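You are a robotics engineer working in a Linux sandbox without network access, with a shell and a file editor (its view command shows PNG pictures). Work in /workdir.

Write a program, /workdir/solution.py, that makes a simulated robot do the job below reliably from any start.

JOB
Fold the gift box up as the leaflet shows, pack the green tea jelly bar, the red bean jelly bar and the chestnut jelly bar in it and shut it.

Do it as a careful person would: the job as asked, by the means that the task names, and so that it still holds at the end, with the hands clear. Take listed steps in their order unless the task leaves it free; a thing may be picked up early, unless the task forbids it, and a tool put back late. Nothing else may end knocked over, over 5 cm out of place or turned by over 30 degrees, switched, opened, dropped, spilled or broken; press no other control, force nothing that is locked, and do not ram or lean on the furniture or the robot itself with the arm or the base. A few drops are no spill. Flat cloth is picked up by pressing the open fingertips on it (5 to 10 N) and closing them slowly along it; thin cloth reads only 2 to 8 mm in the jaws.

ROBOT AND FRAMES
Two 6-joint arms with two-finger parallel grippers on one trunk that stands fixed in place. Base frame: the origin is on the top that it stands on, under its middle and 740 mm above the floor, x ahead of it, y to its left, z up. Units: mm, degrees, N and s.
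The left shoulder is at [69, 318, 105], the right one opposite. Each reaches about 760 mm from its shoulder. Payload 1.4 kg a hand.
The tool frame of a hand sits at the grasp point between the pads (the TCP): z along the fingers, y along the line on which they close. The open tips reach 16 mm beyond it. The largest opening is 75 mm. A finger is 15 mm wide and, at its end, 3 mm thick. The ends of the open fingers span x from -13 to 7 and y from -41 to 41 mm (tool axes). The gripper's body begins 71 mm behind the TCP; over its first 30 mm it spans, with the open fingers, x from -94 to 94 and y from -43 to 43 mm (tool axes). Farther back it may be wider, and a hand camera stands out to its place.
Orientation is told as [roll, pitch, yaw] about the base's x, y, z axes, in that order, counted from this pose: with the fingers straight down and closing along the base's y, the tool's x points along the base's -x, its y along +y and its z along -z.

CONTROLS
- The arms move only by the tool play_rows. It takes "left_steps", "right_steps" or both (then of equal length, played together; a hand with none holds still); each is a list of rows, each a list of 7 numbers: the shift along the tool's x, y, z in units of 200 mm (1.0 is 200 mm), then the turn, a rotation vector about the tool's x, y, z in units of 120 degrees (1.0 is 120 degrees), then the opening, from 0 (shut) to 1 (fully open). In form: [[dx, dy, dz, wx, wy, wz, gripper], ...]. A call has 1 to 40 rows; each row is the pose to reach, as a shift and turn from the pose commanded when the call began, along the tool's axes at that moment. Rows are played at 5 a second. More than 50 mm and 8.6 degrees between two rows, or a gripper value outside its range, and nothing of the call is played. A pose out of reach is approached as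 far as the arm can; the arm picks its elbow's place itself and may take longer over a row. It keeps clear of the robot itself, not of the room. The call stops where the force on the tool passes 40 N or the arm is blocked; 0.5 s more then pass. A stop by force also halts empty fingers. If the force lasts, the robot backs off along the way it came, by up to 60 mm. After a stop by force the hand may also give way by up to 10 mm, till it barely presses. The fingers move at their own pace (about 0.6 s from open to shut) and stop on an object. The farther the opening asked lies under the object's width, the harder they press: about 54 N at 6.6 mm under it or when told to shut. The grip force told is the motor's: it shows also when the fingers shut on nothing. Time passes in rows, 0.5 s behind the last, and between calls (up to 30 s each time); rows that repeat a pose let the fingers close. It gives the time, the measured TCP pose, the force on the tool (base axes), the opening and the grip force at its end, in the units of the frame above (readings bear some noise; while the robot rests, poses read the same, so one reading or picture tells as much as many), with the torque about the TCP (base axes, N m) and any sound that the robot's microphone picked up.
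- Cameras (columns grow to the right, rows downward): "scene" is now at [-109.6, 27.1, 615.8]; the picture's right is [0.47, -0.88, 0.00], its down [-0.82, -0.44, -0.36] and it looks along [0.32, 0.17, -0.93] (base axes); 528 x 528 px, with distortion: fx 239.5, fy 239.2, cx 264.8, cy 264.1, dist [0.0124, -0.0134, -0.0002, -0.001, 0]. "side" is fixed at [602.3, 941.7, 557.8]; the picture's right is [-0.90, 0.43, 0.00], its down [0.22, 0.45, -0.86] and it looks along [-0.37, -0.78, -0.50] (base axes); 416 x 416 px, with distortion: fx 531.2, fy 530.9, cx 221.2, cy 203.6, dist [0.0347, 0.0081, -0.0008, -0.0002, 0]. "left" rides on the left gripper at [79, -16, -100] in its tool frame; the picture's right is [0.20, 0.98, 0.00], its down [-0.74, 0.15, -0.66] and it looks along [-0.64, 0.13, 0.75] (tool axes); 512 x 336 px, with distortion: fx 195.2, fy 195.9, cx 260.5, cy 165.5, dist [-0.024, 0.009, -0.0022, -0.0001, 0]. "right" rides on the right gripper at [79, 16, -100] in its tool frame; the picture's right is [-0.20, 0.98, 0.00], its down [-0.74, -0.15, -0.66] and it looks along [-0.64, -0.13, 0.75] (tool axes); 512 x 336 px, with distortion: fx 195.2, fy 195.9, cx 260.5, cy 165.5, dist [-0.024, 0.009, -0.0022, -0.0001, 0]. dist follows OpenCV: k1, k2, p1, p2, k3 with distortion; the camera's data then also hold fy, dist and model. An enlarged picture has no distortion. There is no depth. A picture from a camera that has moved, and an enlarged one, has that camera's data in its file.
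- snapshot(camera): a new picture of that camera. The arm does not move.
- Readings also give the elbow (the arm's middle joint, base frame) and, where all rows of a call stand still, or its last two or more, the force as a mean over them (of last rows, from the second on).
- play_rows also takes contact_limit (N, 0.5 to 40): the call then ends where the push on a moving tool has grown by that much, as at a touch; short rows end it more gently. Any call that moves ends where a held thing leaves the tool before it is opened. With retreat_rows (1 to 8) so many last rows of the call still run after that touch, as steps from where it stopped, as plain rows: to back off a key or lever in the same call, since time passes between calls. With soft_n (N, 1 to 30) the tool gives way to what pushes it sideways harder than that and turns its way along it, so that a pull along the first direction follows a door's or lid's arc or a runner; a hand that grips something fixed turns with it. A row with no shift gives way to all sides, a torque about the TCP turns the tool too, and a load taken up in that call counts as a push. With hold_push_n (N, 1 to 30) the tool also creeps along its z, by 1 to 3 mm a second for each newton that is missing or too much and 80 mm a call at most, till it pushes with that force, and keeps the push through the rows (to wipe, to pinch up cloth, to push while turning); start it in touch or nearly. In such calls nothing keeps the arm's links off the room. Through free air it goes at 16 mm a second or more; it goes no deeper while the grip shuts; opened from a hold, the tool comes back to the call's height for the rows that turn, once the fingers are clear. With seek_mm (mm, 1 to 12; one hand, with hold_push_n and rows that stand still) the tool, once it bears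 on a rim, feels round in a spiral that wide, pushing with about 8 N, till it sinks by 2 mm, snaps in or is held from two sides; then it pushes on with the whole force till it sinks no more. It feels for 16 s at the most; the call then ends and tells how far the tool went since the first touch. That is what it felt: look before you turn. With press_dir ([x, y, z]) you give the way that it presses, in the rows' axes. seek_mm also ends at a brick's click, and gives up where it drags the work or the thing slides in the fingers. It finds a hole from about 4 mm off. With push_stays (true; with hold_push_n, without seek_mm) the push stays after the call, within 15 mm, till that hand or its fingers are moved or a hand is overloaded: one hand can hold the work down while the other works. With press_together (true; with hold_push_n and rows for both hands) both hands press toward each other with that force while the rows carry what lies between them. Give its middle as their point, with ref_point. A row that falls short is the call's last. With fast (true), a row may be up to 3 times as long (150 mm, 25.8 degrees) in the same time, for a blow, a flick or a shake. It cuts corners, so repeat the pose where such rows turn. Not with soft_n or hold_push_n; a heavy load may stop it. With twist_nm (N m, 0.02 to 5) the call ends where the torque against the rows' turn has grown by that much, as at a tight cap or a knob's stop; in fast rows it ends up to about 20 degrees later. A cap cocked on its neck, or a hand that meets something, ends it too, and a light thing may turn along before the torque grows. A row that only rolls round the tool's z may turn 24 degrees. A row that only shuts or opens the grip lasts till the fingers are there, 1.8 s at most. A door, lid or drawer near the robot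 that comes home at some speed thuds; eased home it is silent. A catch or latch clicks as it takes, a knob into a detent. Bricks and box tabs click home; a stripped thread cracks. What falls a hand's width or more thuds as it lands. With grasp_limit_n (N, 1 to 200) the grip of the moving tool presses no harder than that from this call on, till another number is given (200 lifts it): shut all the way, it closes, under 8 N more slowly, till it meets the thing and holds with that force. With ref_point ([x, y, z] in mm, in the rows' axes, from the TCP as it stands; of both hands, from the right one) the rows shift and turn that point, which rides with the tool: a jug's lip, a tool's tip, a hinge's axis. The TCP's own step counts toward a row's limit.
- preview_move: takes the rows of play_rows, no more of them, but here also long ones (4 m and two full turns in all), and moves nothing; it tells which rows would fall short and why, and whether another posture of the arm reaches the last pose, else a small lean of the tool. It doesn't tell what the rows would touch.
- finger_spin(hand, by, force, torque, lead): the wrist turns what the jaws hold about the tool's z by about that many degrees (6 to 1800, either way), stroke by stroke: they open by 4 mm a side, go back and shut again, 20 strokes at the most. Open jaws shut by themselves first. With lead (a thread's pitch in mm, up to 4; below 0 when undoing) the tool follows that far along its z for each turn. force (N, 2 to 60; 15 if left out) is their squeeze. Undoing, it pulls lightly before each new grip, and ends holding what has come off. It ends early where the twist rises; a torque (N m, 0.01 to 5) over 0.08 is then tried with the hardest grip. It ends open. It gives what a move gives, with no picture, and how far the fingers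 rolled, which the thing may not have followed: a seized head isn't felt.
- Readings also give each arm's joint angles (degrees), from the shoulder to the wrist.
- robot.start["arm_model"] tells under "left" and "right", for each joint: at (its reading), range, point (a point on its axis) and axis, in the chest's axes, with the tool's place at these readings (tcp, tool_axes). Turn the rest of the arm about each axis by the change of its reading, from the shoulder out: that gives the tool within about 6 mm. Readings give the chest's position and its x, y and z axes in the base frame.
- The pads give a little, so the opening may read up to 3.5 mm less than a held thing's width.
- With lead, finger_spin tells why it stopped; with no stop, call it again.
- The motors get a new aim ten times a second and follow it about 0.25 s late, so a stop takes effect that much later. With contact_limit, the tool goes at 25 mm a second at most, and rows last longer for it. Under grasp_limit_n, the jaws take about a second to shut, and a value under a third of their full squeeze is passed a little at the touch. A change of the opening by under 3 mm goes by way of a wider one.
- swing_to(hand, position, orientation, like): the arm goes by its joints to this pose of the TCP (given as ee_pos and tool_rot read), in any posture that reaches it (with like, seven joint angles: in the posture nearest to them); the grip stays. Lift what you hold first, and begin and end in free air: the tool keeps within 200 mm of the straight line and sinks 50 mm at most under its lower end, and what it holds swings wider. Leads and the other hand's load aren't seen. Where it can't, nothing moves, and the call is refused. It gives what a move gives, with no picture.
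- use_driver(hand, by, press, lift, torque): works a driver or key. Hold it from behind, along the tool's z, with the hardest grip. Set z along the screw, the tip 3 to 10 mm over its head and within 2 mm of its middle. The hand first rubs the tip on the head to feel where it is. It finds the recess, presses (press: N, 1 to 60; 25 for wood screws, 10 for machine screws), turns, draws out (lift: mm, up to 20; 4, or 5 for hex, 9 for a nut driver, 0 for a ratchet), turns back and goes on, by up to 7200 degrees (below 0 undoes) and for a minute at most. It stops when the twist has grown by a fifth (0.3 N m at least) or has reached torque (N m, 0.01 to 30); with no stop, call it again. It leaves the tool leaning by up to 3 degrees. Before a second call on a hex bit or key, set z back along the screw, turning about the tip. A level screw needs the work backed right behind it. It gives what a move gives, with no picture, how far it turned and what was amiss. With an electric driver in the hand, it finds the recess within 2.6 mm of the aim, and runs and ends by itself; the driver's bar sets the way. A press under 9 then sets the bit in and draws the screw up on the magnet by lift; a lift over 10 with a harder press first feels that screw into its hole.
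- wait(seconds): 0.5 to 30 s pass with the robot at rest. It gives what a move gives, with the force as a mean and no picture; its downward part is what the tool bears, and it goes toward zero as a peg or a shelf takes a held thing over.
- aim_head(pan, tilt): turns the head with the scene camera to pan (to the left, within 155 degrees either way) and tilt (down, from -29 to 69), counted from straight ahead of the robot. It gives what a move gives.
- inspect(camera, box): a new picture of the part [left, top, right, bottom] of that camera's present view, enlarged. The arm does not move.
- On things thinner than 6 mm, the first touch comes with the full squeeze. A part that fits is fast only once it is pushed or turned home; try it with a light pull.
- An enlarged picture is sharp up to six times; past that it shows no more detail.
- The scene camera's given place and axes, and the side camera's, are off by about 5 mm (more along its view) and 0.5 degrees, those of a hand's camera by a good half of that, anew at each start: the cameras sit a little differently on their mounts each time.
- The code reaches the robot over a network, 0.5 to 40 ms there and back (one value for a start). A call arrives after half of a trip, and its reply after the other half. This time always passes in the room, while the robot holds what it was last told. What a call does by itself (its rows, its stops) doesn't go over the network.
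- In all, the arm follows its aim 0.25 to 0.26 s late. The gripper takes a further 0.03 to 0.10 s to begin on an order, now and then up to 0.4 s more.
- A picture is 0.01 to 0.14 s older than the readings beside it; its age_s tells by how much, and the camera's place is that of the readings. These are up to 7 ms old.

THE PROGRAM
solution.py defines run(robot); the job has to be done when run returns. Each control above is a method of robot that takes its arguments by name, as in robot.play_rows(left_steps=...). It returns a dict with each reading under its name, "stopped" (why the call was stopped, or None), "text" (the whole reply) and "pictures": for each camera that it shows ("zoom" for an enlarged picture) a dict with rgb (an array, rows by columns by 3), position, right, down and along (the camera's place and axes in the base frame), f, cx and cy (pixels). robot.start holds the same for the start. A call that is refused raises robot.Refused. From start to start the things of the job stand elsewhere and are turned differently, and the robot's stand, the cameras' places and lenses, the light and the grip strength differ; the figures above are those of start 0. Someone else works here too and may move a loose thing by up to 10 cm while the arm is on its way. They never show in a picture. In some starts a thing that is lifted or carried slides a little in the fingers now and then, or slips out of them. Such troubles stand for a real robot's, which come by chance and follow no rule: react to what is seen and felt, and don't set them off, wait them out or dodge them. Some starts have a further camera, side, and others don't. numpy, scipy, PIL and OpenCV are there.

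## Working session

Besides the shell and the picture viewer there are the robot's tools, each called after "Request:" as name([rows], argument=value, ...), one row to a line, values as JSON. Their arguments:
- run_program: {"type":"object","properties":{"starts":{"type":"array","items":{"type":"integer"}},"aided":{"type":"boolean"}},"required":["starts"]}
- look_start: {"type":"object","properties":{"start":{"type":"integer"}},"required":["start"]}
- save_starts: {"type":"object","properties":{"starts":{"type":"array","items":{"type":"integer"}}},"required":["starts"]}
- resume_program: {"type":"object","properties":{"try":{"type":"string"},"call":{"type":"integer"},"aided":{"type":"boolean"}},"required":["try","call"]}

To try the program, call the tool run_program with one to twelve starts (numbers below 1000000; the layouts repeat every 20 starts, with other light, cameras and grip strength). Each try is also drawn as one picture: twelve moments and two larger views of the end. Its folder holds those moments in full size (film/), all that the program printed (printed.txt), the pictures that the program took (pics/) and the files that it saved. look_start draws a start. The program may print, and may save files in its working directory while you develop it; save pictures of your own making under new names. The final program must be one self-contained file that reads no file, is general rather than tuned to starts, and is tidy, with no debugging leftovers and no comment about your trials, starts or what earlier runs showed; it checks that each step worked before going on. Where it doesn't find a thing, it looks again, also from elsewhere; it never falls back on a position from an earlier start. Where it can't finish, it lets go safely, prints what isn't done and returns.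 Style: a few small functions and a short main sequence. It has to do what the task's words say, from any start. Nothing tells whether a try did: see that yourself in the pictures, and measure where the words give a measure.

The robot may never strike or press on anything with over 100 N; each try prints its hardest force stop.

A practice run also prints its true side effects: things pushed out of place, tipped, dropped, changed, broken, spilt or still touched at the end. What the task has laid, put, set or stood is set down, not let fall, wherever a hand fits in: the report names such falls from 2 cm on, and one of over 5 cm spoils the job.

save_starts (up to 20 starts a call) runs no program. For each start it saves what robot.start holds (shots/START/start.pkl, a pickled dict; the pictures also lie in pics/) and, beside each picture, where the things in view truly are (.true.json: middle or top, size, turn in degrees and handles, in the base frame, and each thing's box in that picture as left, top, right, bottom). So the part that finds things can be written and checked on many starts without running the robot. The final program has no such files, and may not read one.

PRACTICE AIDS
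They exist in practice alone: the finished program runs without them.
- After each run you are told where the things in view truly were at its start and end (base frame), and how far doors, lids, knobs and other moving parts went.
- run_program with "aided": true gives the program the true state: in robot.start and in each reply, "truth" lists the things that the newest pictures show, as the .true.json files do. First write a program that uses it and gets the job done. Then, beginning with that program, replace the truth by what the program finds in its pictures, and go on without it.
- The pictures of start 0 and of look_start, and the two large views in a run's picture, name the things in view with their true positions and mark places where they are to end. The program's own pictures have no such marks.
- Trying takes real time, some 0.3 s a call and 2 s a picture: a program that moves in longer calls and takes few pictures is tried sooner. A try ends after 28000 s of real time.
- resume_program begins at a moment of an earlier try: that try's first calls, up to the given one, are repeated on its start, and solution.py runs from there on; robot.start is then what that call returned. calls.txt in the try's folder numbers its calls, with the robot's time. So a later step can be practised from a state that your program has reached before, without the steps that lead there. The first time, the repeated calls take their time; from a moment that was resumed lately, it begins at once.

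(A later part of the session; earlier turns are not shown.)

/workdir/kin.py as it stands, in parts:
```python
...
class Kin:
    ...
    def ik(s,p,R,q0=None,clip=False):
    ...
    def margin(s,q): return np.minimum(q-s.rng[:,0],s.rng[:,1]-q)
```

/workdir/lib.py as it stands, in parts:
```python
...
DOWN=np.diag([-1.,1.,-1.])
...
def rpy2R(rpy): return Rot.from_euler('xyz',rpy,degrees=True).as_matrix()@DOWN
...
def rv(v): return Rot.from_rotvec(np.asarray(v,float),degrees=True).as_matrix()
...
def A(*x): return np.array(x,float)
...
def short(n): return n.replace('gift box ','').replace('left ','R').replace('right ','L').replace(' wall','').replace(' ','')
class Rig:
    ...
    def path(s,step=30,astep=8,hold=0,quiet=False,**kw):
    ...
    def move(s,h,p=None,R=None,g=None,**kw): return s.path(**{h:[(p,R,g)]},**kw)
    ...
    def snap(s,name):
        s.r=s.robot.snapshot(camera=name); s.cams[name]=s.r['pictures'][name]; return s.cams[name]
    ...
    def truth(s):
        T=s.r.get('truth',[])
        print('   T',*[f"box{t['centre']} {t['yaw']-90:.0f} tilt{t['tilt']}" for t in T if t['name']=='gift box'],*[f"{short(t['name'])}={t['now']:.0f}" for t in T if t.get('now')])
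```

Request:
run_program(starts=[0], aided=true)

```text
start 0: the program ran to its end; ended at 29 s after 27 calls; force stops 0; side effects: gift is still touched; picture: runs/007_start0/film.png
truly, at the start (base frame, mm): gift box middle [205.0, 98.0, 1.0], turned 85.0 degrees; green tea jelly bar middle [217.0, 413.0, 13.0], turned 3.0 degrees; gift box inside top [201.0, 98.0, 2.0], turned 85.0 degrees; red bean jelly bar middle [217.0, 485.0, 13.0], turned -4.0 degrees; chestnut jelly bar middle [217.0, 557.0, 13.0], turned 2.0 degrees; sweets tray middle [217.0, 485.0, 6.0], turned 0.0 degrees; gift box left front ear middle [275.0, -26.0, 1.0], turned to -0.0 degrees (shut 90.0, open 0.0); gift box left inner wall middle [190.0, -80.0, 1.0], turned to 0.0 degrees (shut 90.0, open 0.0); gift box left wall top middle [192.0, -52.0, 1.0], turned to 0.0 degrees (shut 90.0, open 0.0); gift box left outer wall middle [195.0, -24.0, 1.0], turned to -0.0 degrees (shut 90.0, open 0.0); gift box right inner wall middle [221.0, 275.0, 1.0], turned to 0.0 degrees (shut 90.0, open 0.0); gift box right wall top middle [218.0, 248.0, 1.0], turned to 0.0 degrees (shut 90.0, open 0.0); gift box left back ear middle [115.0, -13.0, 1.0], turned to 0.0 degrees (shut 90.0, open 0.0); gift box front wall middle [287.0, 91.0, 1.0], turned to 0.0 degrees (shut 90.0, open 0.0); gift box right outer wall middle [216.0, 219.0, 1.0], turned to 0.0 degrees (shut 90.0, open 0.0); gift box right back ear middle [135.0, 222.0, 1.0], turned to 0.0 degrees (shut 90.0, open 0.0)
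truly, at the end (base frame, mm): gift box middle [205.0, 98.0, 1.0], turned 85.0 degrees; green tea jelly bar middle [217.0, 413.0, 13.0], turned 3.0 degrees; gift box inside top [201.0, 98.0, 2.0], turned 85.0 degrees; red bean jelly bar middle [217.0, 485.0, 13.0], turned -4.0 degrees; chestnut jelly bar middle [217.0, 557.0, 13.0], turned 2.0 degrees; gift box left wall top middle [192.0, -52.0, 1.0], turned to -0.0 degrees (shut 90.0, open 0.0); gift box left inner wall middle [190.0, -80.0, 1.0], turned to -0.0 degrees (shut 90.0, open 0.0); gift box left outer wall middle [195.0, -24.0, 1.0], turned to 0.0 degrees (shut 90.0, open 0.0); gift box right outer wall middle [216.0, 219.0, 1.0], turned to 0.0 degrees (shut 90.0, open 0.0); gift box back wall middle [124.0, 105.0, 1.0], turned to 0.0 degrees (shut 90.0, open 0.0); gift box front wall middle [287.0, 91.0, 1.0], turned to 0.0 degrees (shut 90.0, open 0.0); gift box right wall top middle [218.0, 247.0, 1.0], turned to -0.0 degrees (shut 90.0, open 0.0); gift box left front ear middle [275.0, -27.0, 1.0], turned to 0.0 degrees (shut 90.0, open 0.0); gift box right back ear middle [135.0, 222.0, 1.0], turned to 0.0 degrees (shut 90.0, open 0.0); gift box right front ear middle [296.0, 208.0, 1.0], turned to 0.0 degrees (shut 90.0, open 0.0); gift box left back ear middle [115.0, -13.0, 1.0], turned to 0.0 degrees (shut 90.0, open 0.0)
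truly, parts that move: gift box left front ear turns from 90 (shut) to 0 (open) degrees: -0 at the start, -0 to -0 on the way, 0 at the end; gift box left inner wall turns from 90 (shut) to 0 (open) degrees: 0 at the start, 0 to 0 on the way, -0 at the end; gift box left wall top turns from 90 (shut) to 0 (open) degrees: 0 at the start, 0 to 0 on the way, -0 at the end; gift box left outer wall turns from 90 (shut) to 0 (open) degrees: -0 at the start, -0 to -0 on the way, 0 at the end; gift box right inner wall turns from 90 (shut) to 0 (open) degrees: 0 at the start, 0 to 0 on the way, -0 at the end; gift box right wall top turns from 90 (shut) to 0 (open) degrees: 0 at the start, 0 to 0 on the way, -0 at the end; gift box left back ear turns from 90 (shut) to 0 (open) degrees: 0 at the start, 0 to 0 on the way, 0 at the end; gift box front wall turns from 90 (shut) to 0 (open) degrees: 0 at the start, 0 to 0 on the way, 0 at the end
t=6 l cmd [208.5 137.8  35. ] d [0.1 1.1 1. ] [ 0.  -0.3  0.2] F [0.7, -2.0, 0.9] w 0.0 
t=8 l cmd [208.5 137.8  25. ] d [-0.2  0.4  1.4] [ 0.1 -0.2 -0. ] F [-0.1, 1.3, 0.1] w 0.0 
t=8 l cmd [208.5 137.8  20. ] d [0.3 1.  1.3] [ 0.1 -0.3  0.2] F [0.0, -1.0, 0.4] w 0.0 
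t=9 l cmd [208.5 137.8  15. ] d [-0.2  0.3  4.7] [ 0.  -0.3  0. ] F [0.6, 0.3, 4.9] w 0.0 
t=10 l cmd [208.5 137.8  10. ] d [0.5 0.8 9.2] [ 0.  -0.3  0.2] F [-1.1, 1.4, 11.5] w 0.0 
t=11 l cmd [208.5 137.8   5. ] d [-0.1  0.4 13.9] [ 0.  -0.3  0.2] F [-0.3, 3.1, 16.3] w 0.0 
t=14 r cmd [187.8 -99.   45.3] d [ 0.8 -0.6  2. ] [-0.  -0.2 -0.2] F [1.1, 0.3, 0.6] w 74.9 
t=15 r cmd [187.8 -99.   38.3] d [ 0.6 -0.2  1.7] [-0.  -0.2 -0.1] F [-0.2, 0.1, 0.9] w 74.9 
t=16 r cmd [187.8 -99.   34.3] d [ 0.2 -0.6  2.6] [-0.1 -0.1 -0.1] F [0.1, -0.7, 3.7] w 74.9 
t=17 r cmd [187.8 -99.   30.3] d [ 0.1 -0.5  6.4] [-0.1 -0.1 -0.1] F [0.1, -2.5, 6.2] w 74.9 
t=18 r cmd [187.8 -99.   26.3] d [ 0.  -0.4 10.2] [-0.   0.  -0.2] F [0.5, -4.1, 11.7] w 74.9 
t=20 r cmd [189.1 -84.1  27.3] d [ -1.5 -12.6   7.5] [-2.5  0.  -0.5] F [0.6, -8.8, 14.9] w 74.9 
   T box[205.0, 98.0, 1.0] -5 tilt0
t=21 r cmd [189.6 -78.1  27.3] d [ -1.7 -17.4   6.6] [-3.7  0.1 -0.5] F [1.0, -10.3, 18.1] w 74.9 
   T box[205.0, 98.0, 1.0] -5 tilt0
t=22 r cmd [189.9 -74.1  27.3] d [ -2.2 -20.5   6.2] [-4.8  0.1 -0.5] F [1.4, -11.3, 17.3] w 74.9 
   T box[205.0, 98.0, 1.0] -5 tilt0
t=23 r cmd [190.3 -70.1  27.3] d [ -2.4 -24.    5.3] [-5.4  0.2 -0.5] F [0.9, -10.7, 19.4] w 74.9 
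   T box[205.0, 98.0, 1.0] -5 tilt0
t=24 r cmd [190.3 -70.1  35.3] d [ -2.3 -24.1  -2.2] [-5.4  0.2 -0.5] F [0.4, -9.1, 7.9] w 74.9 
   T box[205.0, 98.0, 1.0] -5 tilt0
t=25 r cmd [190.5 -68.1  45.3] d [-1.8 -6.3 -2. ] [-1.4  0.4 -0.4] F [0.2, 0.7, 0.1] w 74.9 
   T box[205.0, 98.0, 1.0] -5 tilt0
t=27 r cmd [191.  -62.2  60.3] d [ 0.7 -1.3 -2.3] [-0.3 -0.1 -0.1] F [0.2, 0.1, -0.3] w 74.9 
   T box[205.0, 98.0, 1.0] -5 tilt0
t=29 r cmd [192.1 -49.2  75.3] d [-0.4 -0.8 -0.2] [0.3 0.1 0.1] F [-0.8, -0.4, 0.6] w 74.9 
   T box[205.0, 98.0, 1.0] -5 tilt0
   T box[205.0, 98.0, 1.0] -5 tilt0
```

```bash
cd /workdir && python3 viz.py last 3 400 "1::2]+ps[2::2"; head -12 $(ls -d runs/* | tail -1)/printed.txt
```

```text
runs/007_start0 6
t=6 l cmd [208.5 137.8  35. ] d [0.1 1.1 1. ] [ 0.  -0.3  0.2] F [0.7, -2.0, 0.9] w 0.0 
t=8 l cmd [208.5 137.8  25. ] d [-0.2  0.4  1.4] [ 0.1 -0.2 -0. ] F [-0.1, 1.3, 0.1] w 0.0 
t=8 l cmd [208.5 137.8  20. ] d [0.3 1.  1.3] [ 0.1 -0.3  0.2] F [0.0, -1.0, 0.4] w 0.0 
t=9 l cmd [208.5 137.8  15. ] d [-0.2  0.3  4.7] [ 0.  -0.3  0. ] F [0.6, 0.3, 4.9] w 0.0 
t=10 l cmd [208.5 137.8  10. ] d [0.5 0.8 9.2] [ 0.  -0.3  0.2] F [-1.1, 1.4, 11.5] w 0.0 
t=11 l cmd [208.5 137.8   5. ] d [-0.1  0.4 13.9] [ 0.  -0.3  0.2] F [-0.3, 3.1, 16.3] w 0.0 
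t=14 r cmd [187.8 -99.   45.3] d [ 0.8 -0.6  2. ] [-0.  -0.2 -0.2] F [1.1, 0.3, 0.6] w 74.9 
t=15 r cmd [187.8 -99.   38.3] d [ 0.6 -0.2  1.7] [-0.  -0.2 -0.1] F [-0.2, 0.1, 0.9] w 74.9 
t=16 r cmd [187.8 -99.   34.3] d [ 0.2 -0.6  2.6] [-0.1 -0.1 -0.1] F [0.1, -0.7, 3.7] w 74.9 
t=17 r cmd [187.8 -99.   30.3] d [ 0.1 -0.5  6.4] [-0.1 -0.1 -0.1] F [0.1, -2.5, 6.2] w 74.9 
t=18 r cmd [187.8 -99.   26.3] d [ 0.  -0.4 10.2] [-0.   0.  -0.2] F [0.5, -4.1, 11.7] w 74.9 
t=20 r cmd [189.1 -84.1  27.3] d [ -1.5 -12.6   7.5] [-2.5  0.  -0.5] F [0.6, -8.8, 14.9] w 74.9 
```

View /workdir/tmp/a.png

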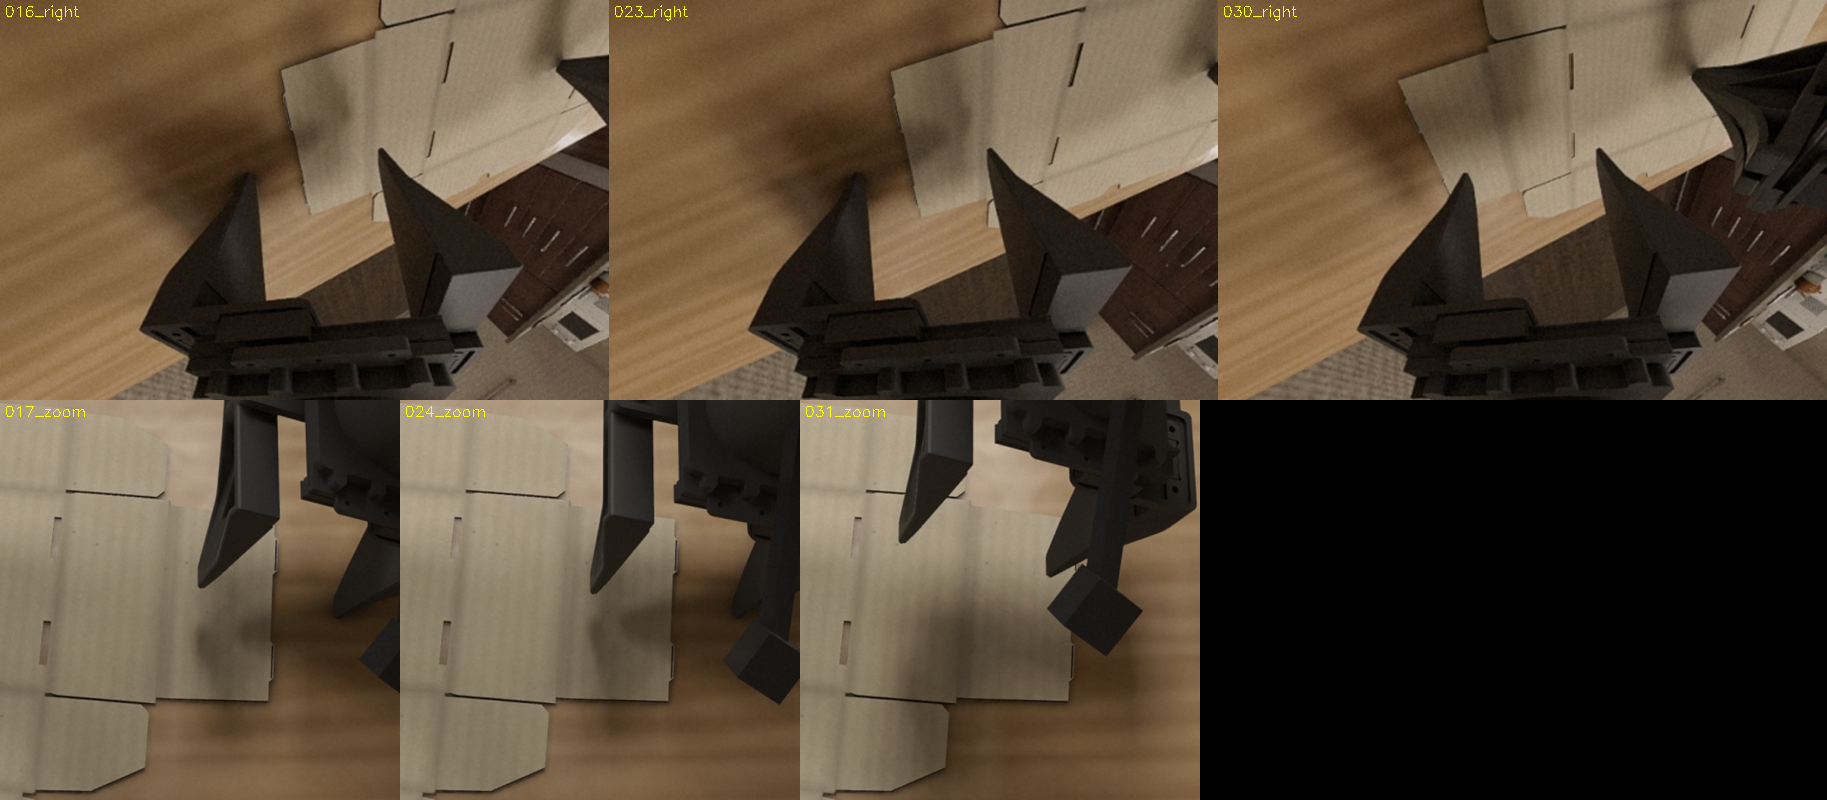

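```bash
cd /workdir && cat > solution.py <<'E'
import sys; sys.path.insert(0,'/workdir')
from lib import *
def run(robot):
    t0=time.time()
    g=Rig(robot)
    robot.aim_head(pan=0,tilt=69); g.snap('scene')
    Rb=rv([0,0,-5]); B=lambda u,v,z: A(205,98,0)+Rb@A(u,v,z)
    RL=Rb@rv([-20,0,0])@rpy2R([0,0,-70])
    g.path(left=[(A(300,450,130),rpy2R([0,0,-30]),0),(B(0,40,100),RL),(B(0,40,35),)],quiet=True)
    g.move('left',B(0,40,9),step=4)
    RR=Rb@rv([15,0,0])@DOWN
    tip=A(0,-37.5,16)
    P=lambda v,z: B(0,v,z)-RR@tip
    g.path(right=[(P(-208,60),RR,1),(P(-208,15),)],quiet=True)
    g.move('right',P(-208,3),step=3)
    for v in (-202,-196,-190):
        g.move('right',P(v,4),step=3)
    g.snap('right')
    for v,z in ((-190,10),(-190,20),(-185,30),(-175,45),(-160,60)):
        g.move('right',P(v,z),step=3); g.truth()
    g.snap('right')
    for v,z in ((-130,60),(-100,50),(-100,120)):
        g.move('right',P(v,z),step=5); g.truth()
    g.snap('right')
    for i in range(3):
        g.r=robot.wait(seconds=3); g.truth()
    print(time.time()-t0)
E
```

```text
(no output)
```

Request:
run_program(starts=[0], aided=true)

```text
start 0: the program ran to its end; ended at 40 s after 23 calls; force stops 0; side effects: gift is still touched; picture: runs/008_start0/film.png
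truly, at the start (base frame, mm): gift box middle [205.0, 98.0, 1.0], turned 85.0 degrees; green tea jelly bar middle [217.0, 413.0, 13.0], turned 3.0 degrees; gift box inside top [201.0, 98.0, 2.0], turned 85.0 degrees; red bean jelly bar middle [217.0, 485.0, 13.0], turned -4.0 degrees; chestnut jelly bar middle [217.0, 557.0, 13.0], turned 2.0 degrees; sweets tray middle [217.0, 485.0, 6.0], turned 0.0 degrees; gift box left front ear middle [275.0, -26.0, 1.0], turned to -0.0 degrees (shut 90.0, open 0.0); gift box left inner wall middle [190.0, -80.0, 1.0], turned to 0.0 degrees (shut 90.0, open 0.0); gift box left wall top middle [192.0, -52.0, 1.0], turned to 0.0 degrees (shut 90.0, open 0.0); gift box left outer wall middle [195.0, -24.0, 1.0], turned to -0.0 degrees (shut 90.0, open 0.0); gift box right inner wall middle [221.0, 275.0, 1.0], turned to 0.0 degrees (shut 90.0, open 0.0); gift box right wall top middle [218.0, 248.0, 1.0], turned to 0.0 degrees (shut 90.0, open 0.0); gift box left back ear middle [115.0, -13.0, 1.0], turned to 0.0 degrees (shut 90.0, open 0.0); gift box front wall middle [287.0, 91.0, 1.0], turned to 0.0 degrees (shut 90.0, open 0.0); gift box right outer wall middle [216.0, 219.0, 1.0], turned to 0.0 degrees (shut 90.0, open 0.0); gift box right back ear middle [135.0, 222.0, 1.0], turned to 0.0 degrees (shut 90.0, open 0.0)
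truly, at the end (base frame, mm): gift box middle [205.0, 98.0, 1.0], turned 85.0 degrees; green tea jelly bar middle [217.0, 413.0, 13.0], turned 3.0 degrees; gift box inside top [201.0, 98.0, 2.0], turned 85.0 degrees; red bean jelly bar middle [217.0, 485.0, 13.0], turned -4.0 degrees; chestnut jelly bar middle [217.0, 557.0, 13.0], turned 2.0 degrees; gift box right outer wall middle [216.0, 219.0, 1.0], turned to 0.0 degrees (shut 90.0, open 0.0); gift box back wall middle [124.0, 105.0, 1.0], turned to 0.0 degrees (shut 90.0, open 0.0); gift box front wall middle [287.0, 91.0, 1.0], turned to 0.0 degrees (shut 90.0, open 0.0); gift box right wall top middle [218.0, 247.0, 1.0], turned to -0.0 degrees (shut 90.0, open 0.0); gift box right back ear middle [135.0, 222.0, 1.0], turned to 0.0 degrees (shut 90.0, open 0.0); gift box right front ear middle [296.0, 208.0, 1.0], turned to 0.0 degrees (shut 90.0, open 0.0); gift box left outer wall middle [195.0, -24.0, 1.0], turned to 0.0 degrees (shut 90.0, open 0.0); gift box left wall top middle [193.0, -52.0, 1.0], turned to -0.0 degrees (shut 90.0, open 0.0); gift box right inner wall middle [221.0, 275.0, 1.0], turned to -0.0 degrees (shut 90.0, open 0.0); gift box left front ear middle [275.0, -27.0, 1.0], turned to 0.0 degrees (shut 90.0, open 0.0); gift box left back ear middle [115.0, -13.0, 1.0], turned to 0.0 degrees (shut 90.0, open 0.0)
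truly, parts that move: gift box left front ear turns from 90 (shut) to 0 (open) degrees: -0 at the start, -0 to -0 on the way, 0 at the end; gift box left inner wall turns from 90 (shut) to 0 (open) degrees: 0 at the start, 0 to 0 on the way, -0 at the end; gift box left wall top turns from 90 (shut) to 0 (open) degrees: 0 at the start, 0 to 0 on the way, -0 at the end; gift box left outer wall turns from 90 (shut) to 0 (open) degrees: -0 at the start, -0 to -0 on the way, 0 at the end; gift box right inner wall turns from 90 (shut) to 0 (open) degrees: 0 at the start, 0 to 0 on the way, -0 at the end; gift box right wall top turns from 90 (shut) to 0 (open) degrees: 0 at the start, 0 to 0 on the way, -0 at the end; gift box left back ear turns from 90 (shut) to 0 (open) degrees: 0 at the start, 0 to 0 on the way, 0 at the end; gift box front wall turns from 90 (shut) to 0 (open) degrees: 0 at the start, 0 to 0 on the way, 0 at the end
t=8 l cmd [208.5 137.8   9. ] d [ 0.   0.9 10.1] [-0.1 -0.2 -0. ] F [-0.9, 2.7, 11.8] w 0.0 
t=13 r cmd [189.7 -77.2  28.2] d [-0.4  0.7  2.2] [ 0.2 -0.   0.1] F [-1.5, -1.7, 1.2] w 74.9 
t=14 r cmd [190.2 -71.3  29.2] d [-1.2 -4.   0.7] [-0.6  0.1  0.2] F [0.1, -3.3, 1.8] w 74.9 
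t=15 r cmd [190.7 -65.3  29.2] d [-1.8 -9.4 -0.4] [-1.7  0.1  0.3] F [0.3, -3.2, 3.0] w 74.9 
t=16 r cmd [191.2 -59.3  29.2] d [ -2.5 -10.6   0.2] [-2.2  0.1  0.3] F [-1.2, -1.6, -0.1] w 74.9 
t=17 r cmd [191.2 -59.3  35.2] d [ 1.7 -2.7 -1.4] [-0.7 -0.6  0.1] F [-0.8, -1.2, 0.1] w 74.9 
   T box[205.0, 98.0, 1.0] -5 tilt0
t=18 r cmd [191.2 -59.3  45.2] d [ 2.1 -2.5 -3.4] [-0.7 -0.5  0.1] F [-0.2, 0.0, -1.3] w 74.9 
   T box[205.0, 98.0, 1.0] -5 tilt0
t=20 r cmd [191.7 -54.3  55.2] d [ 1.5 -2.  -2.5] [-0.6 -0.4 -0. ] F [-1.7, -1.3, -0.3] w 74.9 
   T box[205.0, 98.0, 1.0] -5 tilt0
t=21 r cmd [192.5 -44.4  70.2] d [ 1.9 -1.5 -0.7] [-0.1 -0.5  0.1] F [-1.3, -2.1, -1.3] w 74.9 
   T box[205.0, 98.0, 1.0] -5 tilt0
t=24 r cmd [193.9 -29.4  85.2] d [ 0.2 -0.8  0.5] [ 0.2 -0.3  0.2] F [-0.2, -0.5, 0.7] w 74.9 
   T box[205.0, 98.0, 1.0] -5 tilt0
t=26 r cmd [196.5   0.5  85.2] d [-0.5 -0.5  0.6] [0.3 0.1 0.2] F [-1.7, -1.7, 0.2] w 74.9 
   T box[205.0, 98.0, 1.0] -5 tilt0
t=27 r cmd [199.1  30.3  75.2] d [-0.7 -1.9  0.3] [-0.1  0.3  0.2] F [0.1, -0.7, 0.0] w 74.9 
   T box[205.0, 98.0, 1.0] -5 tilt0
!! ['right hand out of reach, approached as far as the arm can: row 10 (row 10: the arm would meet the other arm; short by 5.0 mm and 0.0 degrees)']
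t=30 r cmd [199.2  30.3 114.8] d [0. 0. 0.] [0. 0. 0.] F [-0.2, -0.7, 0.5] w 74.9 
   T box[205.0, 98.0, 1.0] -5 tilt0
   T box[205.0, 98.0, 1.0] -5 tilt0
   T box[205.0, 98.0, 1.0] -5 tilt0
   T box[205.0, 98.0, 1.0] -5 tilt0
70.8365569114685
```

```bash
cd /workdir && python3 viz.py last 3 336 "1:"
```

```text
runs/008_start0 3
```

View /workdir/tmp/a.png

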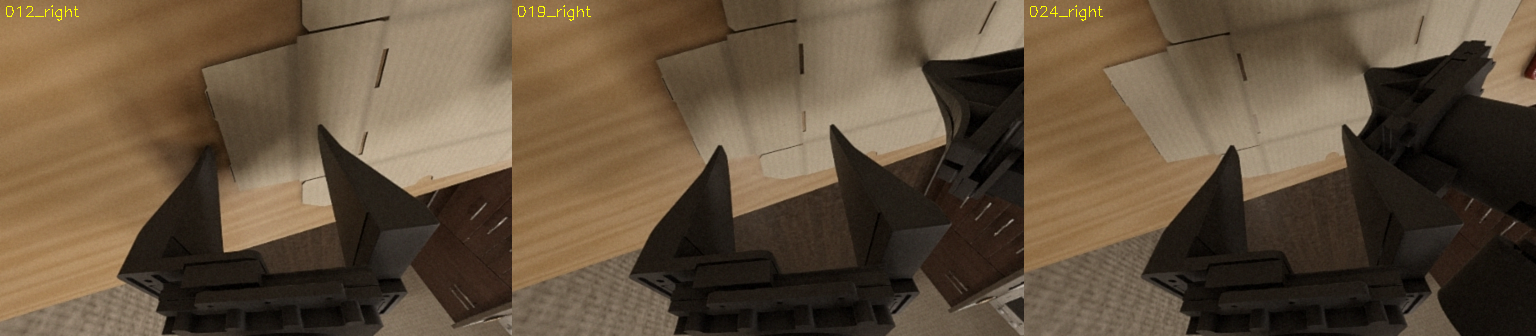

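```bash
cd /workdir && cat runs/008_start0/calls.txt | head -12 | tr '\n' ';'; cat > solution.py <<'E'
import sys; sys.path.insert(0,'/workdir')
from lib import *
def run(robot):
    t0=time.time()
    g=Rig(robot)
    Rb=rv([0,0,-5]); B=lambda u,v,z: A(205,98,0)+Rb@A(u,v,z)
    RR=Rb@rv([15,0,0])@DOWN
    tip=A(0,-37.5,16)
    P=lambda v,z: B(0,v,z)-RR@tip
    g.cmd['right']=(P(-190,4),RR,1)
    for v in (-184,-178,-172):
        g.move('right',P(v,3),step=3)
    g.snap('right')
    for v,z in ((-172,10),(-172,20),(-172,30),(-165,45),(-150,60)):
        g.move('right',P(v,z),step=3); g.truth()
    g.snap('right')
    for v,z in ((-130,60),(-110,50),(-110,30),(-130,60),(-220,70)):
        g.move('right',P(v,z),step=5); g.truth()
    g.snap('right')
    for i in range(2):
        g.r=robot.wait(seconds=2); g.truth()
    print(time.time()-t0)
E
```

```text
1 1.4 s aim_head;2 1.4 s snapshot;3 6.3 s play_rows;4 8.2 s play_rows;5 11.3 s play_rows;6 12.7 s play_rows;7 13.8 s play_rows;8 14.9 s play_rows;9 16.0 s play_rows;10 16.0 s snapshot;11 16.9 s play_rows;12 18.2 s play_rows;
```

Request:
resume_program(try="008_start0", call=10, aided=true)

```text
start 0: the program ran to its end; ended at 43 s after 18 calls; force stops 0; side effects: gift is still touched; picture: runs/009_start0/film.png
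truly, at the start (base frame, mm): gift box middle [205.0, 98.0, 1.0], turned 85.0 degrees; green tea jelly bar middle [217.0, 413.0, 13.0], turned 3.0 degrees; gift box inside top [201.0, 98.0, 2.0], turned 85.0 degrees; red bean jelly bar middle [217.0, 485.0, 13.0], turned -4.0 degrees; chestnut jelly bar middle [217.0, 557.0, 13.0], turned 2.0 degrees; sweets tray middle [217.0, 485.0, 6.0], turned 0.0 degrees; gift box left front ear middle [275.0, -26.0, 1.0], turned to -0.0 degrees (shut 90.0, open 0.0); gift box left inner wall middle [190.0, -80.0, 1.0], turned to 0.0 degrees (shut 90.0, open 0.0); gift box left wall top middle [192.0, -52.0, 1.0], turned to 0.0 degrees (shut 90.0, open 0.0); gift box left outer wall middle [195.0, -24.0, 1.0], turned to -0.0 degrees (shut 90.0, open 0.0); gift box right inner wall middle [221.0, 275.0, 1.0], turned to 0.0 degrees (shut 90.0, open 0.0); gift box right wall top middle [218.0, 248.0, 1.0], turned to 0.0 degrees (shut 90.0, open 0.0); gift box left back ear middle [115.0, -13.0, 1.0], turned to 0.0 degrees (shut 90.0, open 0.0); gift box front wall middle [287.0, 91.0, 1.0], turned to 0.0 degrees (shut 90.0, open 0.0); gift box right outer wall middle [216.0, 219.0, 1.0], turned to 0.0 degrees (shut 90.0, open 0.0); gift box right back ear middle [135.0, 222.0, 1.0], turned to 0.0 degrees (shut 90.0, open 0.0)
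truly, at the end (base frame, mm): gift box middle [205.0, 98.0, 1.0], turned 85.0 degrees; green tea jelly bar middle [217.0, 413.0, 13.0], turned 3.0 degrees; gift box inside top [201.0, 98.0, 2.0], turned 85.0 degrees; red bean jelly bar middle [217.0, 485.0, 13.0], turned -4.0 degrees; chestnut jelly bar middle [217.0, 557.0, 13.0], turned 2.0 degrees; gift box right outer wall middle [216.0, 219.0, 1.0], turned to 0.0 degrees (shut 90.0, open 0.0); gift box left inner wall middle [190.0, -80.0, 1.0], turned to -0.0 degrees (shut 90.0, open 0.0); gift box back wall middle [124.0, 105.0, 1.0], turned to 0.0 degrees (shut 90.0, open 0.0); gift box front wall middle [287.0, 91.0, 1.0], turned to 0.0 degrees (shut 90.0, open 0.0); gift box left wall top middle [193.0, -52.0, 1.0], turned to -0.0 degrees (shut 90.0, open 0.0); gift box right wall top middle [218.0, 247.0, 1.0], turned to -0.0 degrees (shut 90.0, open 0.0); gift box right back ear middle [135.0, 222.0, 1.0], turned to 0.0 degrees (shut 90.0, open 0.0); gift box right front ear middle [296.0, 208.0, 1.0], turned to 0.0 degrees (shut 90.0, open 0.0); gift box left outer wall middle [195.0, -24.0, 1.0], turned to 0.0 degrees (shut 90.0, open 0.0); gift box right inner wall middle [221.0, 275.0, 1.0], turned to -0.0 degrees (shut 90.0, open 0.0); gift box left front ear middle [275.0, -27.0, 1.0], turned to 0.0 degrees (shut 90.0, open 0.0)
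truly, parts that move: gift box left front ear turns from 90 (shut) to 0 (open) degrees: -0 at the start, -0 to -0 on the way, 0 at the end; gift box left inner wall turns from 90 (shut) to 0 (open) degrees: 0 at the start, 0 to 0 on the way, -0 at the end; gift box left wall top turns from 90 (shut) to 0 (open) degrees: 0 at the start, 0 to 0 on the way, -0 at the end; gift box left outer wall turns from 90 (shut) to 0 (open) degrees: -0 at the start, -0 to 0.1 on the way, 0 at the end; gift box right inner wall turns from 90 (shut) to 0 (open) degrees: 0 at the start, 0 to 0 on the way, -0 at the end; gift box right wall top turns from 90 (shut) to 0 (open) degrees: 0 at the start, 0 to 0 on the way, -0 at the end; gift box left back ear turns from 90 (shut) to 0 (open) degrees: 0 at the start, 0 to 0 on the way, 0 at the end; gift box front wall turns from 90 (shut) to 0 (open) degrees: 0 at the start, 0 to 0 on the way, 0 at the end
t=17 r cmd [191.8 -53.3  28.2] d [ -0.7 -11.5   0.8] [-1.9 -0.3  0.2] F [-0.2, -5.0, 4.4] w 74.9 
t=18 r cmd [192.3 -47.4  28.2] d [ -1.  -16.4  -0.7] [-3.2 -0.2  0.4] F [0.8, -4.6, 4.6] w 74.9 
t=19 r cmd [192.8 -41.4  28.2] d [ -1.8 -21.4  -1.6] [-4.6 -0.2  0.5] F [0.1, -5.9, 5.1] w 74.9 
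t=20 r cmd [192.8 -41.4  35.2] d [ -2.4 -10.7  -3.7] [-2.3  0.1  0.2] F [0.4, -0.9, 0.3] w 74.9 
   T box[205.0, 98.0, 1.0] -5 tilt0 Router=0
t=22 r cmd [192.8 -41.4  45.2] d [ 1.2 -2.  -3.9] [-0.6 -0.3  0.1] F [0.2, 0.2, -0.8] w 74.9 
   T box[205.0, 98.0, 1.0] -5 tilt0 Router=0
t=23 r cmd [192.8 -41.4  55.2] d [ 1.4 -2.  -3.1] [-0.6 -0.2 -0. ] F [-0.1, 0.0, -0.1] w 74.9 
   T box[205.0, 98.0, 1.0] -5 tilt0 Router=0
t=25 r cmd [193.4 -34.4  70.2] d [ 1.5 -1.7 -2. ] [-0.2 -0.4  0.1] F [0.1, -0.6, -0.5] w 74.9 
   T box[205.0, 98.0, 1.0] -5 tilt0 Router=0
t=27 r cmd [194.7 -19.5  85.2] d [ 1.1 -0.8  0.4] [ 0.2 -0.3  0.2] F [-0.5, -1.9, -0.8] w 74.9 
   T box[205.0, 98.0, 1.0] -5 tilt0 Router=0
t=28 r cmd [196.5   0.5  85.2] d [-0.4 -0.7  0.4] [0.2 0.1 0.2] F [-1.4, -0.8, -0.1] w 74.9 
   T box[205.0, 98.0, 1.0] -5 tilt0 Router=0
t=30 r cmd [198.2  20.4  75.2] d [-1.8 -1.9  0.6] [-0.1  0.3  0.3] F [0.2, -0.2, 0.2] w 74.9 
   T box[205.0, 98.0, 1.0] -5 tilt0 Router=0
t=31 r cmd [198.2  20.4  55.2] d [-0.5  0.4  3.2] [0.4 0.1 0.2] F [0.5, 0.5, 0.0] w 74.9 
   T box[205.0, 98.0, 1.0] -5 tilt0 Router=0
t=33 r cmd [196.5   0.5  85.2] d [-0.8 -0.2 -3.1] [-0.4  0.2  0.1] F [0.0, 1.2, -0.7] w 74.9 
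   T box[205.0, 98.0, 1.0] -5 tilt0 Router=0
t=38 r cmd [188.6 -89.2  95.2] d [1.4 1.5 0.1] [-0.1 -0.3 -0. ] F [0.1, -0.2, -0.3] w 74.9 
   T box[205.0, 98.0, 1.0] -5 tilt0 Router=0
   T box[205.0, 98.0, 1.0] -5 tilt0
   T box[205.0, 98.0, 1.0] -5 tilt0
54.49130845069885
```

```bash
cd /workdir && python3 viz.py last 3 336 "-3:"
```

```text
runs/009_start0 3
```

View /workdir/tmp/a.png

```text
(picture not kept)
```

```bash
cd /workdir
cat > solution.py <<'E'
import sys; sys.path.insert(0,'/workdir')
from lib import *
def run(robot):
    g=Rig(robot)
    Rb=rv([0,0,-5]); B=lambda u,v,z: A(205,98,0)+Rb@A(u,v,z)
    RR=Rb@rv([15,0,0])@DOWN
    tip=A(0,-37.5,16)
    P=lambda v,z: B(0,v,z)-RR@tip
    g.cmd['right']=(P(-190,4),RR,1)
    def up():
        T={short(t['name']):t.get('now') for t in g.r['truth']}
        return max(T.get('Router',0),T.get('Rinner',0))
    for tilt in (15,30,5):
        g.move('right',P(-190,20),quiet=True)
        RR=Rb@rv([tilt,0,0])@DOWN
        g.path(right=[(P(-200,20),RR),(P(-200,8),)],step=10,quiet=True)
        g.path(right=[(P(-198,3),),(P(-185,4),),(P(-160,4),)],step=4)
        robot.inspect(camera='right',box=[170,120,256,176]); g.snap('right')
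        g.path(right=[(P(-160,25),)],step=2); g.truth()
        if up()>3: break
    else: return
    for v,z in ((-150,50),(-130,60),(-110,50),(-110,30),(-130,60),(-220,70)):
        g.move('right',P(v,z),step=8,quiet=True); g.truth()
    g.snap('right')
    for i in range(2):
        g.r=robot.wait(seconds=2); g.truth()
E
```

```text
(no output)
```

Request:
resume_program(try="008_start0", call=10, aided=true)

```text
start 0: the program ran to its end; ended at 53 s after 27 calls; force stops 0; side effects: gift is still touched; picture: runs/010_start0/film.png
truly, at the start (base frame, mm): gift box middle [205.0, 98.0, 1.0], turned 85.0 degrees; green tea jelly bar middle [217.0, 413.0, 13.0], turned 3.0 degrees; gift box inside top [201.0, 98.0, 2.0], turned 85.0 degrees; red bean jelly bar middle [217.0, 485.0, 13.0], turned -4.0 degrees; chestnut jelly bar middle [217.0, 557.0, 13.0], turned 2.0 degrees; sweets tray middle [217.0, 485.0, 6.0], turned 0.0 degrees; gift box left front ear middle [275.0, -26.0, 1.0], turned to -0.0 degrees (shut 90.0, open 0.0); gift box left inner wall middle [190.0, -80.0, 1.0], turned to 0.0 degrees (shut 90.0, open 0.0); gift box left wall top middle [192.0, -52.0, 1.0], turned to 0.0 degrees (shut 90.0, open 0.0); gift box left outer wall middle [195.0, -24.0, 1.0], turned to -0.0 degrees (shut 90.0, open 0.0); gift box right inner wall middle [221.0, 275.0, 1.0], turned to 0.0 degrees (shut 90.0, open 0.0); gift box right wall top middle [218.0, 248.0, 1.0], turned to 0.0 degrees (shut 90.0, open 0.0); gift box left back ear middle [115.0, -13.0, 1.0], turned to 0.0 degrees (shut 90.0, open 0.0); gift box front wall middle [287.0, 91.0, 1.0], turned to 0.0 degrees (shut 90.0, open 0.0); gift box right outer wall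 middle [216.0, 219.0, 1.0], turned to 0.0 degrees (shut 90.0, open 0.0); gift box right back ear middle [135.0, 222.0, 1.0], turned to 0.0 degrees (shut 90.0, open 0.0)
truly, at the end (base frame, mm): gift box middle [205.0, 98.0, 1.0], turned 85.0 degrees; green tea jelly bar middle [217.0, 413.0, 13.0], turned 3.0 degrees; gift box inside top [201.0, 98.0, 2.0], turned 85.0 degrees; red bean jelly bar middle [217.0, 485.0, 13.0], turned -4.0 degrees; chestnut jelly bar middle [217.0, 557.0, 13.0], turned 2.0 degrees; gift box left inner wall middle [191.0, -71.0, 22.0], turned to 5.3 degrees (shut 90.0, open 0.0); gift box right outer wall middle [216.0, 219.0, 1.0], turned to 0.0 degrees (shut 90.0, open 0.0); gift box left wall top middle [192.0, -51.0, 3.0], turned to 39.1 degrees (shut 90.0, open 0.0); gift box back wall middle [124.0, 105.0, 1.0], turned to 0.0 degrees (shut 90.0, open 0.0); gift box front wall middle [287.0, 91.0, 1.0], turned to 0.0 degrees (shut 90.0, open 0.0); gift box left outer wall middle [195.0, -24.0, 1.0], turned to 0.0 degrees (shut 90.0, open 0.0); gift box right wall top middle [219.0, 248.0, 1.0], turned to -0.0 degrees (shut 90.0, open 0.0); gift box right back ear middle [136.0, 222.0, 1.0], turned to 0.0 degrees (shut 90.0, open 0.0); gift box right front ear middle [296.0, 208.0, 1.0], turned to 0.0 degrees (shut 90.0, open 0.0); gift box left front ear middle [275.0, -26.0, 1.0], turned to 0.0 degrees (shut 90.0, open 0.0); gift box left back ear middle [115.0, -12.0, 1.0], turned to 0.0 degrees (shut 90.0, open 0.0)
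truly, parts that move: gift box left front ear turns from 90 (shut) to 0 (open) degrees: -0 at the start, -0 to -0 on the way, 0 at the end; gift box left inner wall turns from 90 (shut) to 0 (open) degrees: 0 at the start, 0 to 18.2 on the way, 5.3 at the end; gift box left wall top turns from 90 (shut) to 0 (open) degrees: 0 at the start, 0 to 76.5 on the way, 39.1 at the end; gift box left outer wall turns from 90 (shut) to 0 (open) degrees: -0 at the start, -0 to 4.3 on the way, 0 at the end; gift box right inner wall turns from 90 (shut) to 0 (open) degrees: 0 at the start, 0 to 0 on the way, 0 at the end; gift box right wall top turns from 90 (shut) to 0 (open) degrees: 0 at the start, 0 to 0 on the way, -0 at the end; gift box left back ear turns from 90 (shut) to 0 (open) degrees: 0 at the start, 0 to 0 on the way, 0 at the end; gift box front wall turns from 90 (shut) to 0 (open) degrees: 0 at the start, 0 to 0 on the way, 0 at the end
t=21 r cmd [193.9 -29.4  29.2] d [ -5.3 -27.9  -3.8] [-6.1  0.6  0.2] F [-0.2, -6.4, 3.4] w 74.9 
t=24 r cmd [193.9 -29.4  50.2] d [-1.8 -8.7 -4.2] [-2.2  0.4  0.2] F [-0.3, 0.0, 0.1] w 74.9 
   T box[205.0, 98.0, 1.0] -5 tilt0 Rwalltop=1 Router=0 Rinner=1
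t=29 r cmd [193.2 -37.   36.6] d [ -3.2 -31.8  -1. ] [-7.4  0.2 -0.7] F [1.8, -13.8, 16.9] w 74.9 
t=32 r cmd [193.2 -37.   57.6] d [ -3.6 -26.7 -17.2] [-7.1  0.5 -0.6] F [-0.7, -5.3, -0.8] w 74.9 
   T box[205.0, 98.0, 1.0] -5 tilt0 Rinner=1 Rwalltop=1 Router=2
t=38 r cmd [194.2 -25.6  23.2] d [ -4.6 -28.2   0.5] [-5.7  0.9  0.3] F [0.4, -7.2, 3.9] w 74.9 
t=40 r cmd [194.2 -25.6  44.2] d [ -4.5 -26.6  -7.6] [-6.1  1.1  0.6] F [-0.1, -2.4, 0.3] w 74.9 
   T box[205.0, 98.0, 1.0] -5 tilt0 Rinner=8 Rwalltop=8 Router=4
   T box[205.0, 98.0, 1.0] -5 tilt0 Rinner=18 Rwalltop=34 Router=3
   T box[205.0, 98.0, 1.0] -5 tilt0 Rinner=17 Router=4 Rwalltop=67
!! ['right hand out of reach, approached as far as the arm can: row 2 (row 2: the arm would meet the other arm; short by 8.0 mm and 0.0 degrees)']
   T box[205.0, 98.0, 1.0] -5 tilt0 Rinner=17 Router=3 Rwalltop=76
!! ['right hand out of reach, approached as far as the arm can: row 1 (row 1: the arm would meet the other arm; short by 7.0 mm and 0.0 degrees)']
   T box[205.0, 98.0, 1.0] -5 tilt0 Rinner=17 Router=3 Rwalltop=76
!! ['right hand out of reach, approached as far as the arm can: row 1 (row 1: the arm would meet the other arm; short by 4.0 mm and 0.0 degrees)']
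   T box[205.0, 98.0, 1.0] -5 tilt0 Rinner=17 Router=3 Rwalltop=76
   T box[205.0, 98.0, 1.0] -5 tilt0 Rinner=5 Rwalltop=39
   T box[205.0, 98.0, 1.0] -5 tilt0 Rinner=5 Rwalltop=39
   T box[205.0, 98.0, 1.0] -5 tilt0 Rinner=5 Rwalltop=39
```

```bash
cd /workdir && python3 viz.py last 2 336 "2:"
```

```text
runs/010_start0 6
```

View /workdir/tmp/a.png

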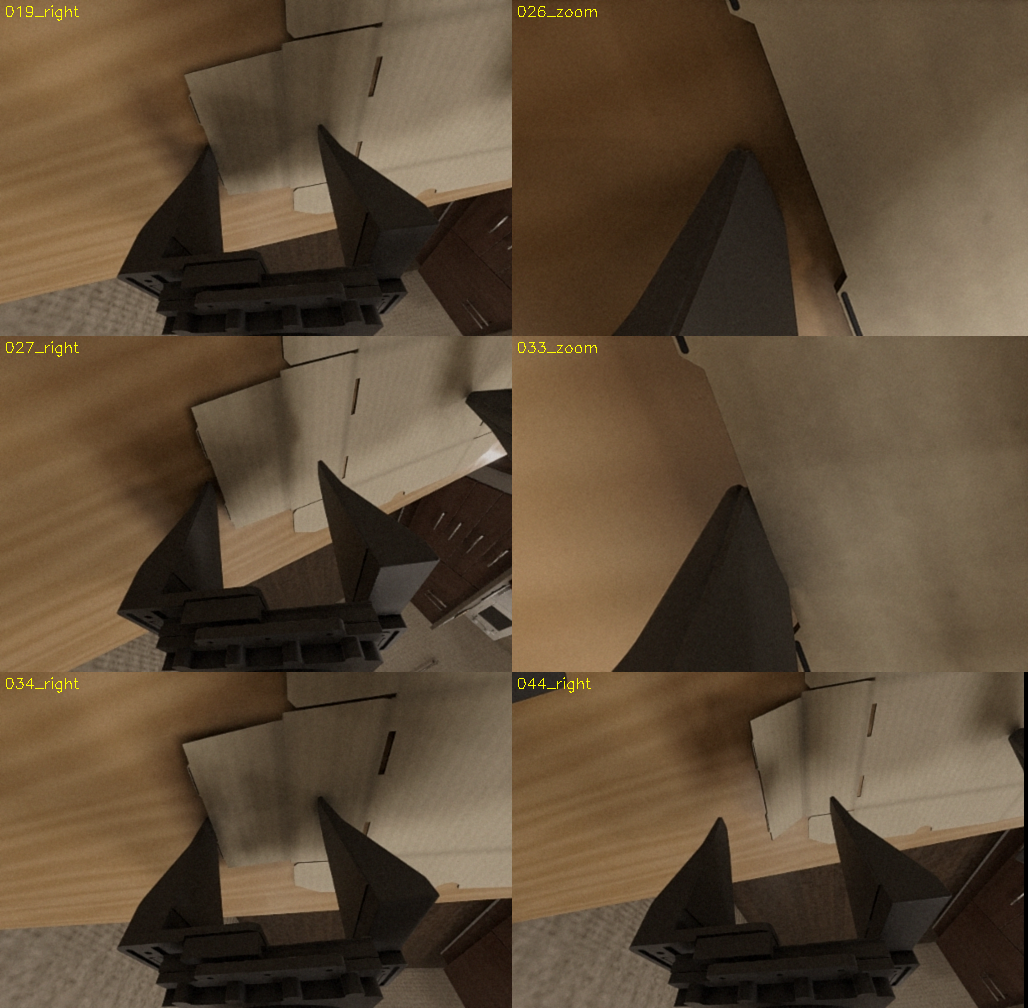

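```bash
cd /workdir
cat > solution.py <<'E'
import sys,pickle; sys.path.insert(0,'/workdir')
from lib import *
from kin import Kin
def run(robot):
    g=Rig(robot)
    rng=np.random.default_rng(1); D=[]
    for h,s in (('right',-1),('left',1)):
        k=Kin(robot.start,h); q=np.array([0,20,80,70,90,0.]); n=0
        home=A(330,s*300,140)
        g.move(h,home,rpy2R([0,-10,-s*20]),0,quiet=True)
        while n<20:
            p=A(rng.uniform(140,300),90+rng.uniform(-150,150),rng.uniform(60,150))
            yaw=-s*(20+n*7.5); R=rv([-s*rng.uniform(-5,35),rng.uniform(-25,25),0])@rpy2R([0,0,yaw])
            q1,e=k.ik(p,R,[60,10,110,60,90,0])
            if e>1 or k.margin(q1).min()<6: continue
            if (p+R@A(79,0,-100))[2]<70: continue
            g.move(h,p,R,0,quiet=True,step=35)
            c=g.snap(h); D.append((h,c,{k_:v for k_,v in g.r.items() if k_.startswith(h)})); n+=1
        g.path(**{h:[(A(300,s*200,140),rpy2R([0,-10,-s*70])),(A(350,s*350,140),rpy2R([0,-10,0]))]},quiet=True)
    pickle.dump((robot.start,D),open('cal.pkl','wb'))
E
```

```text
(no output)
```

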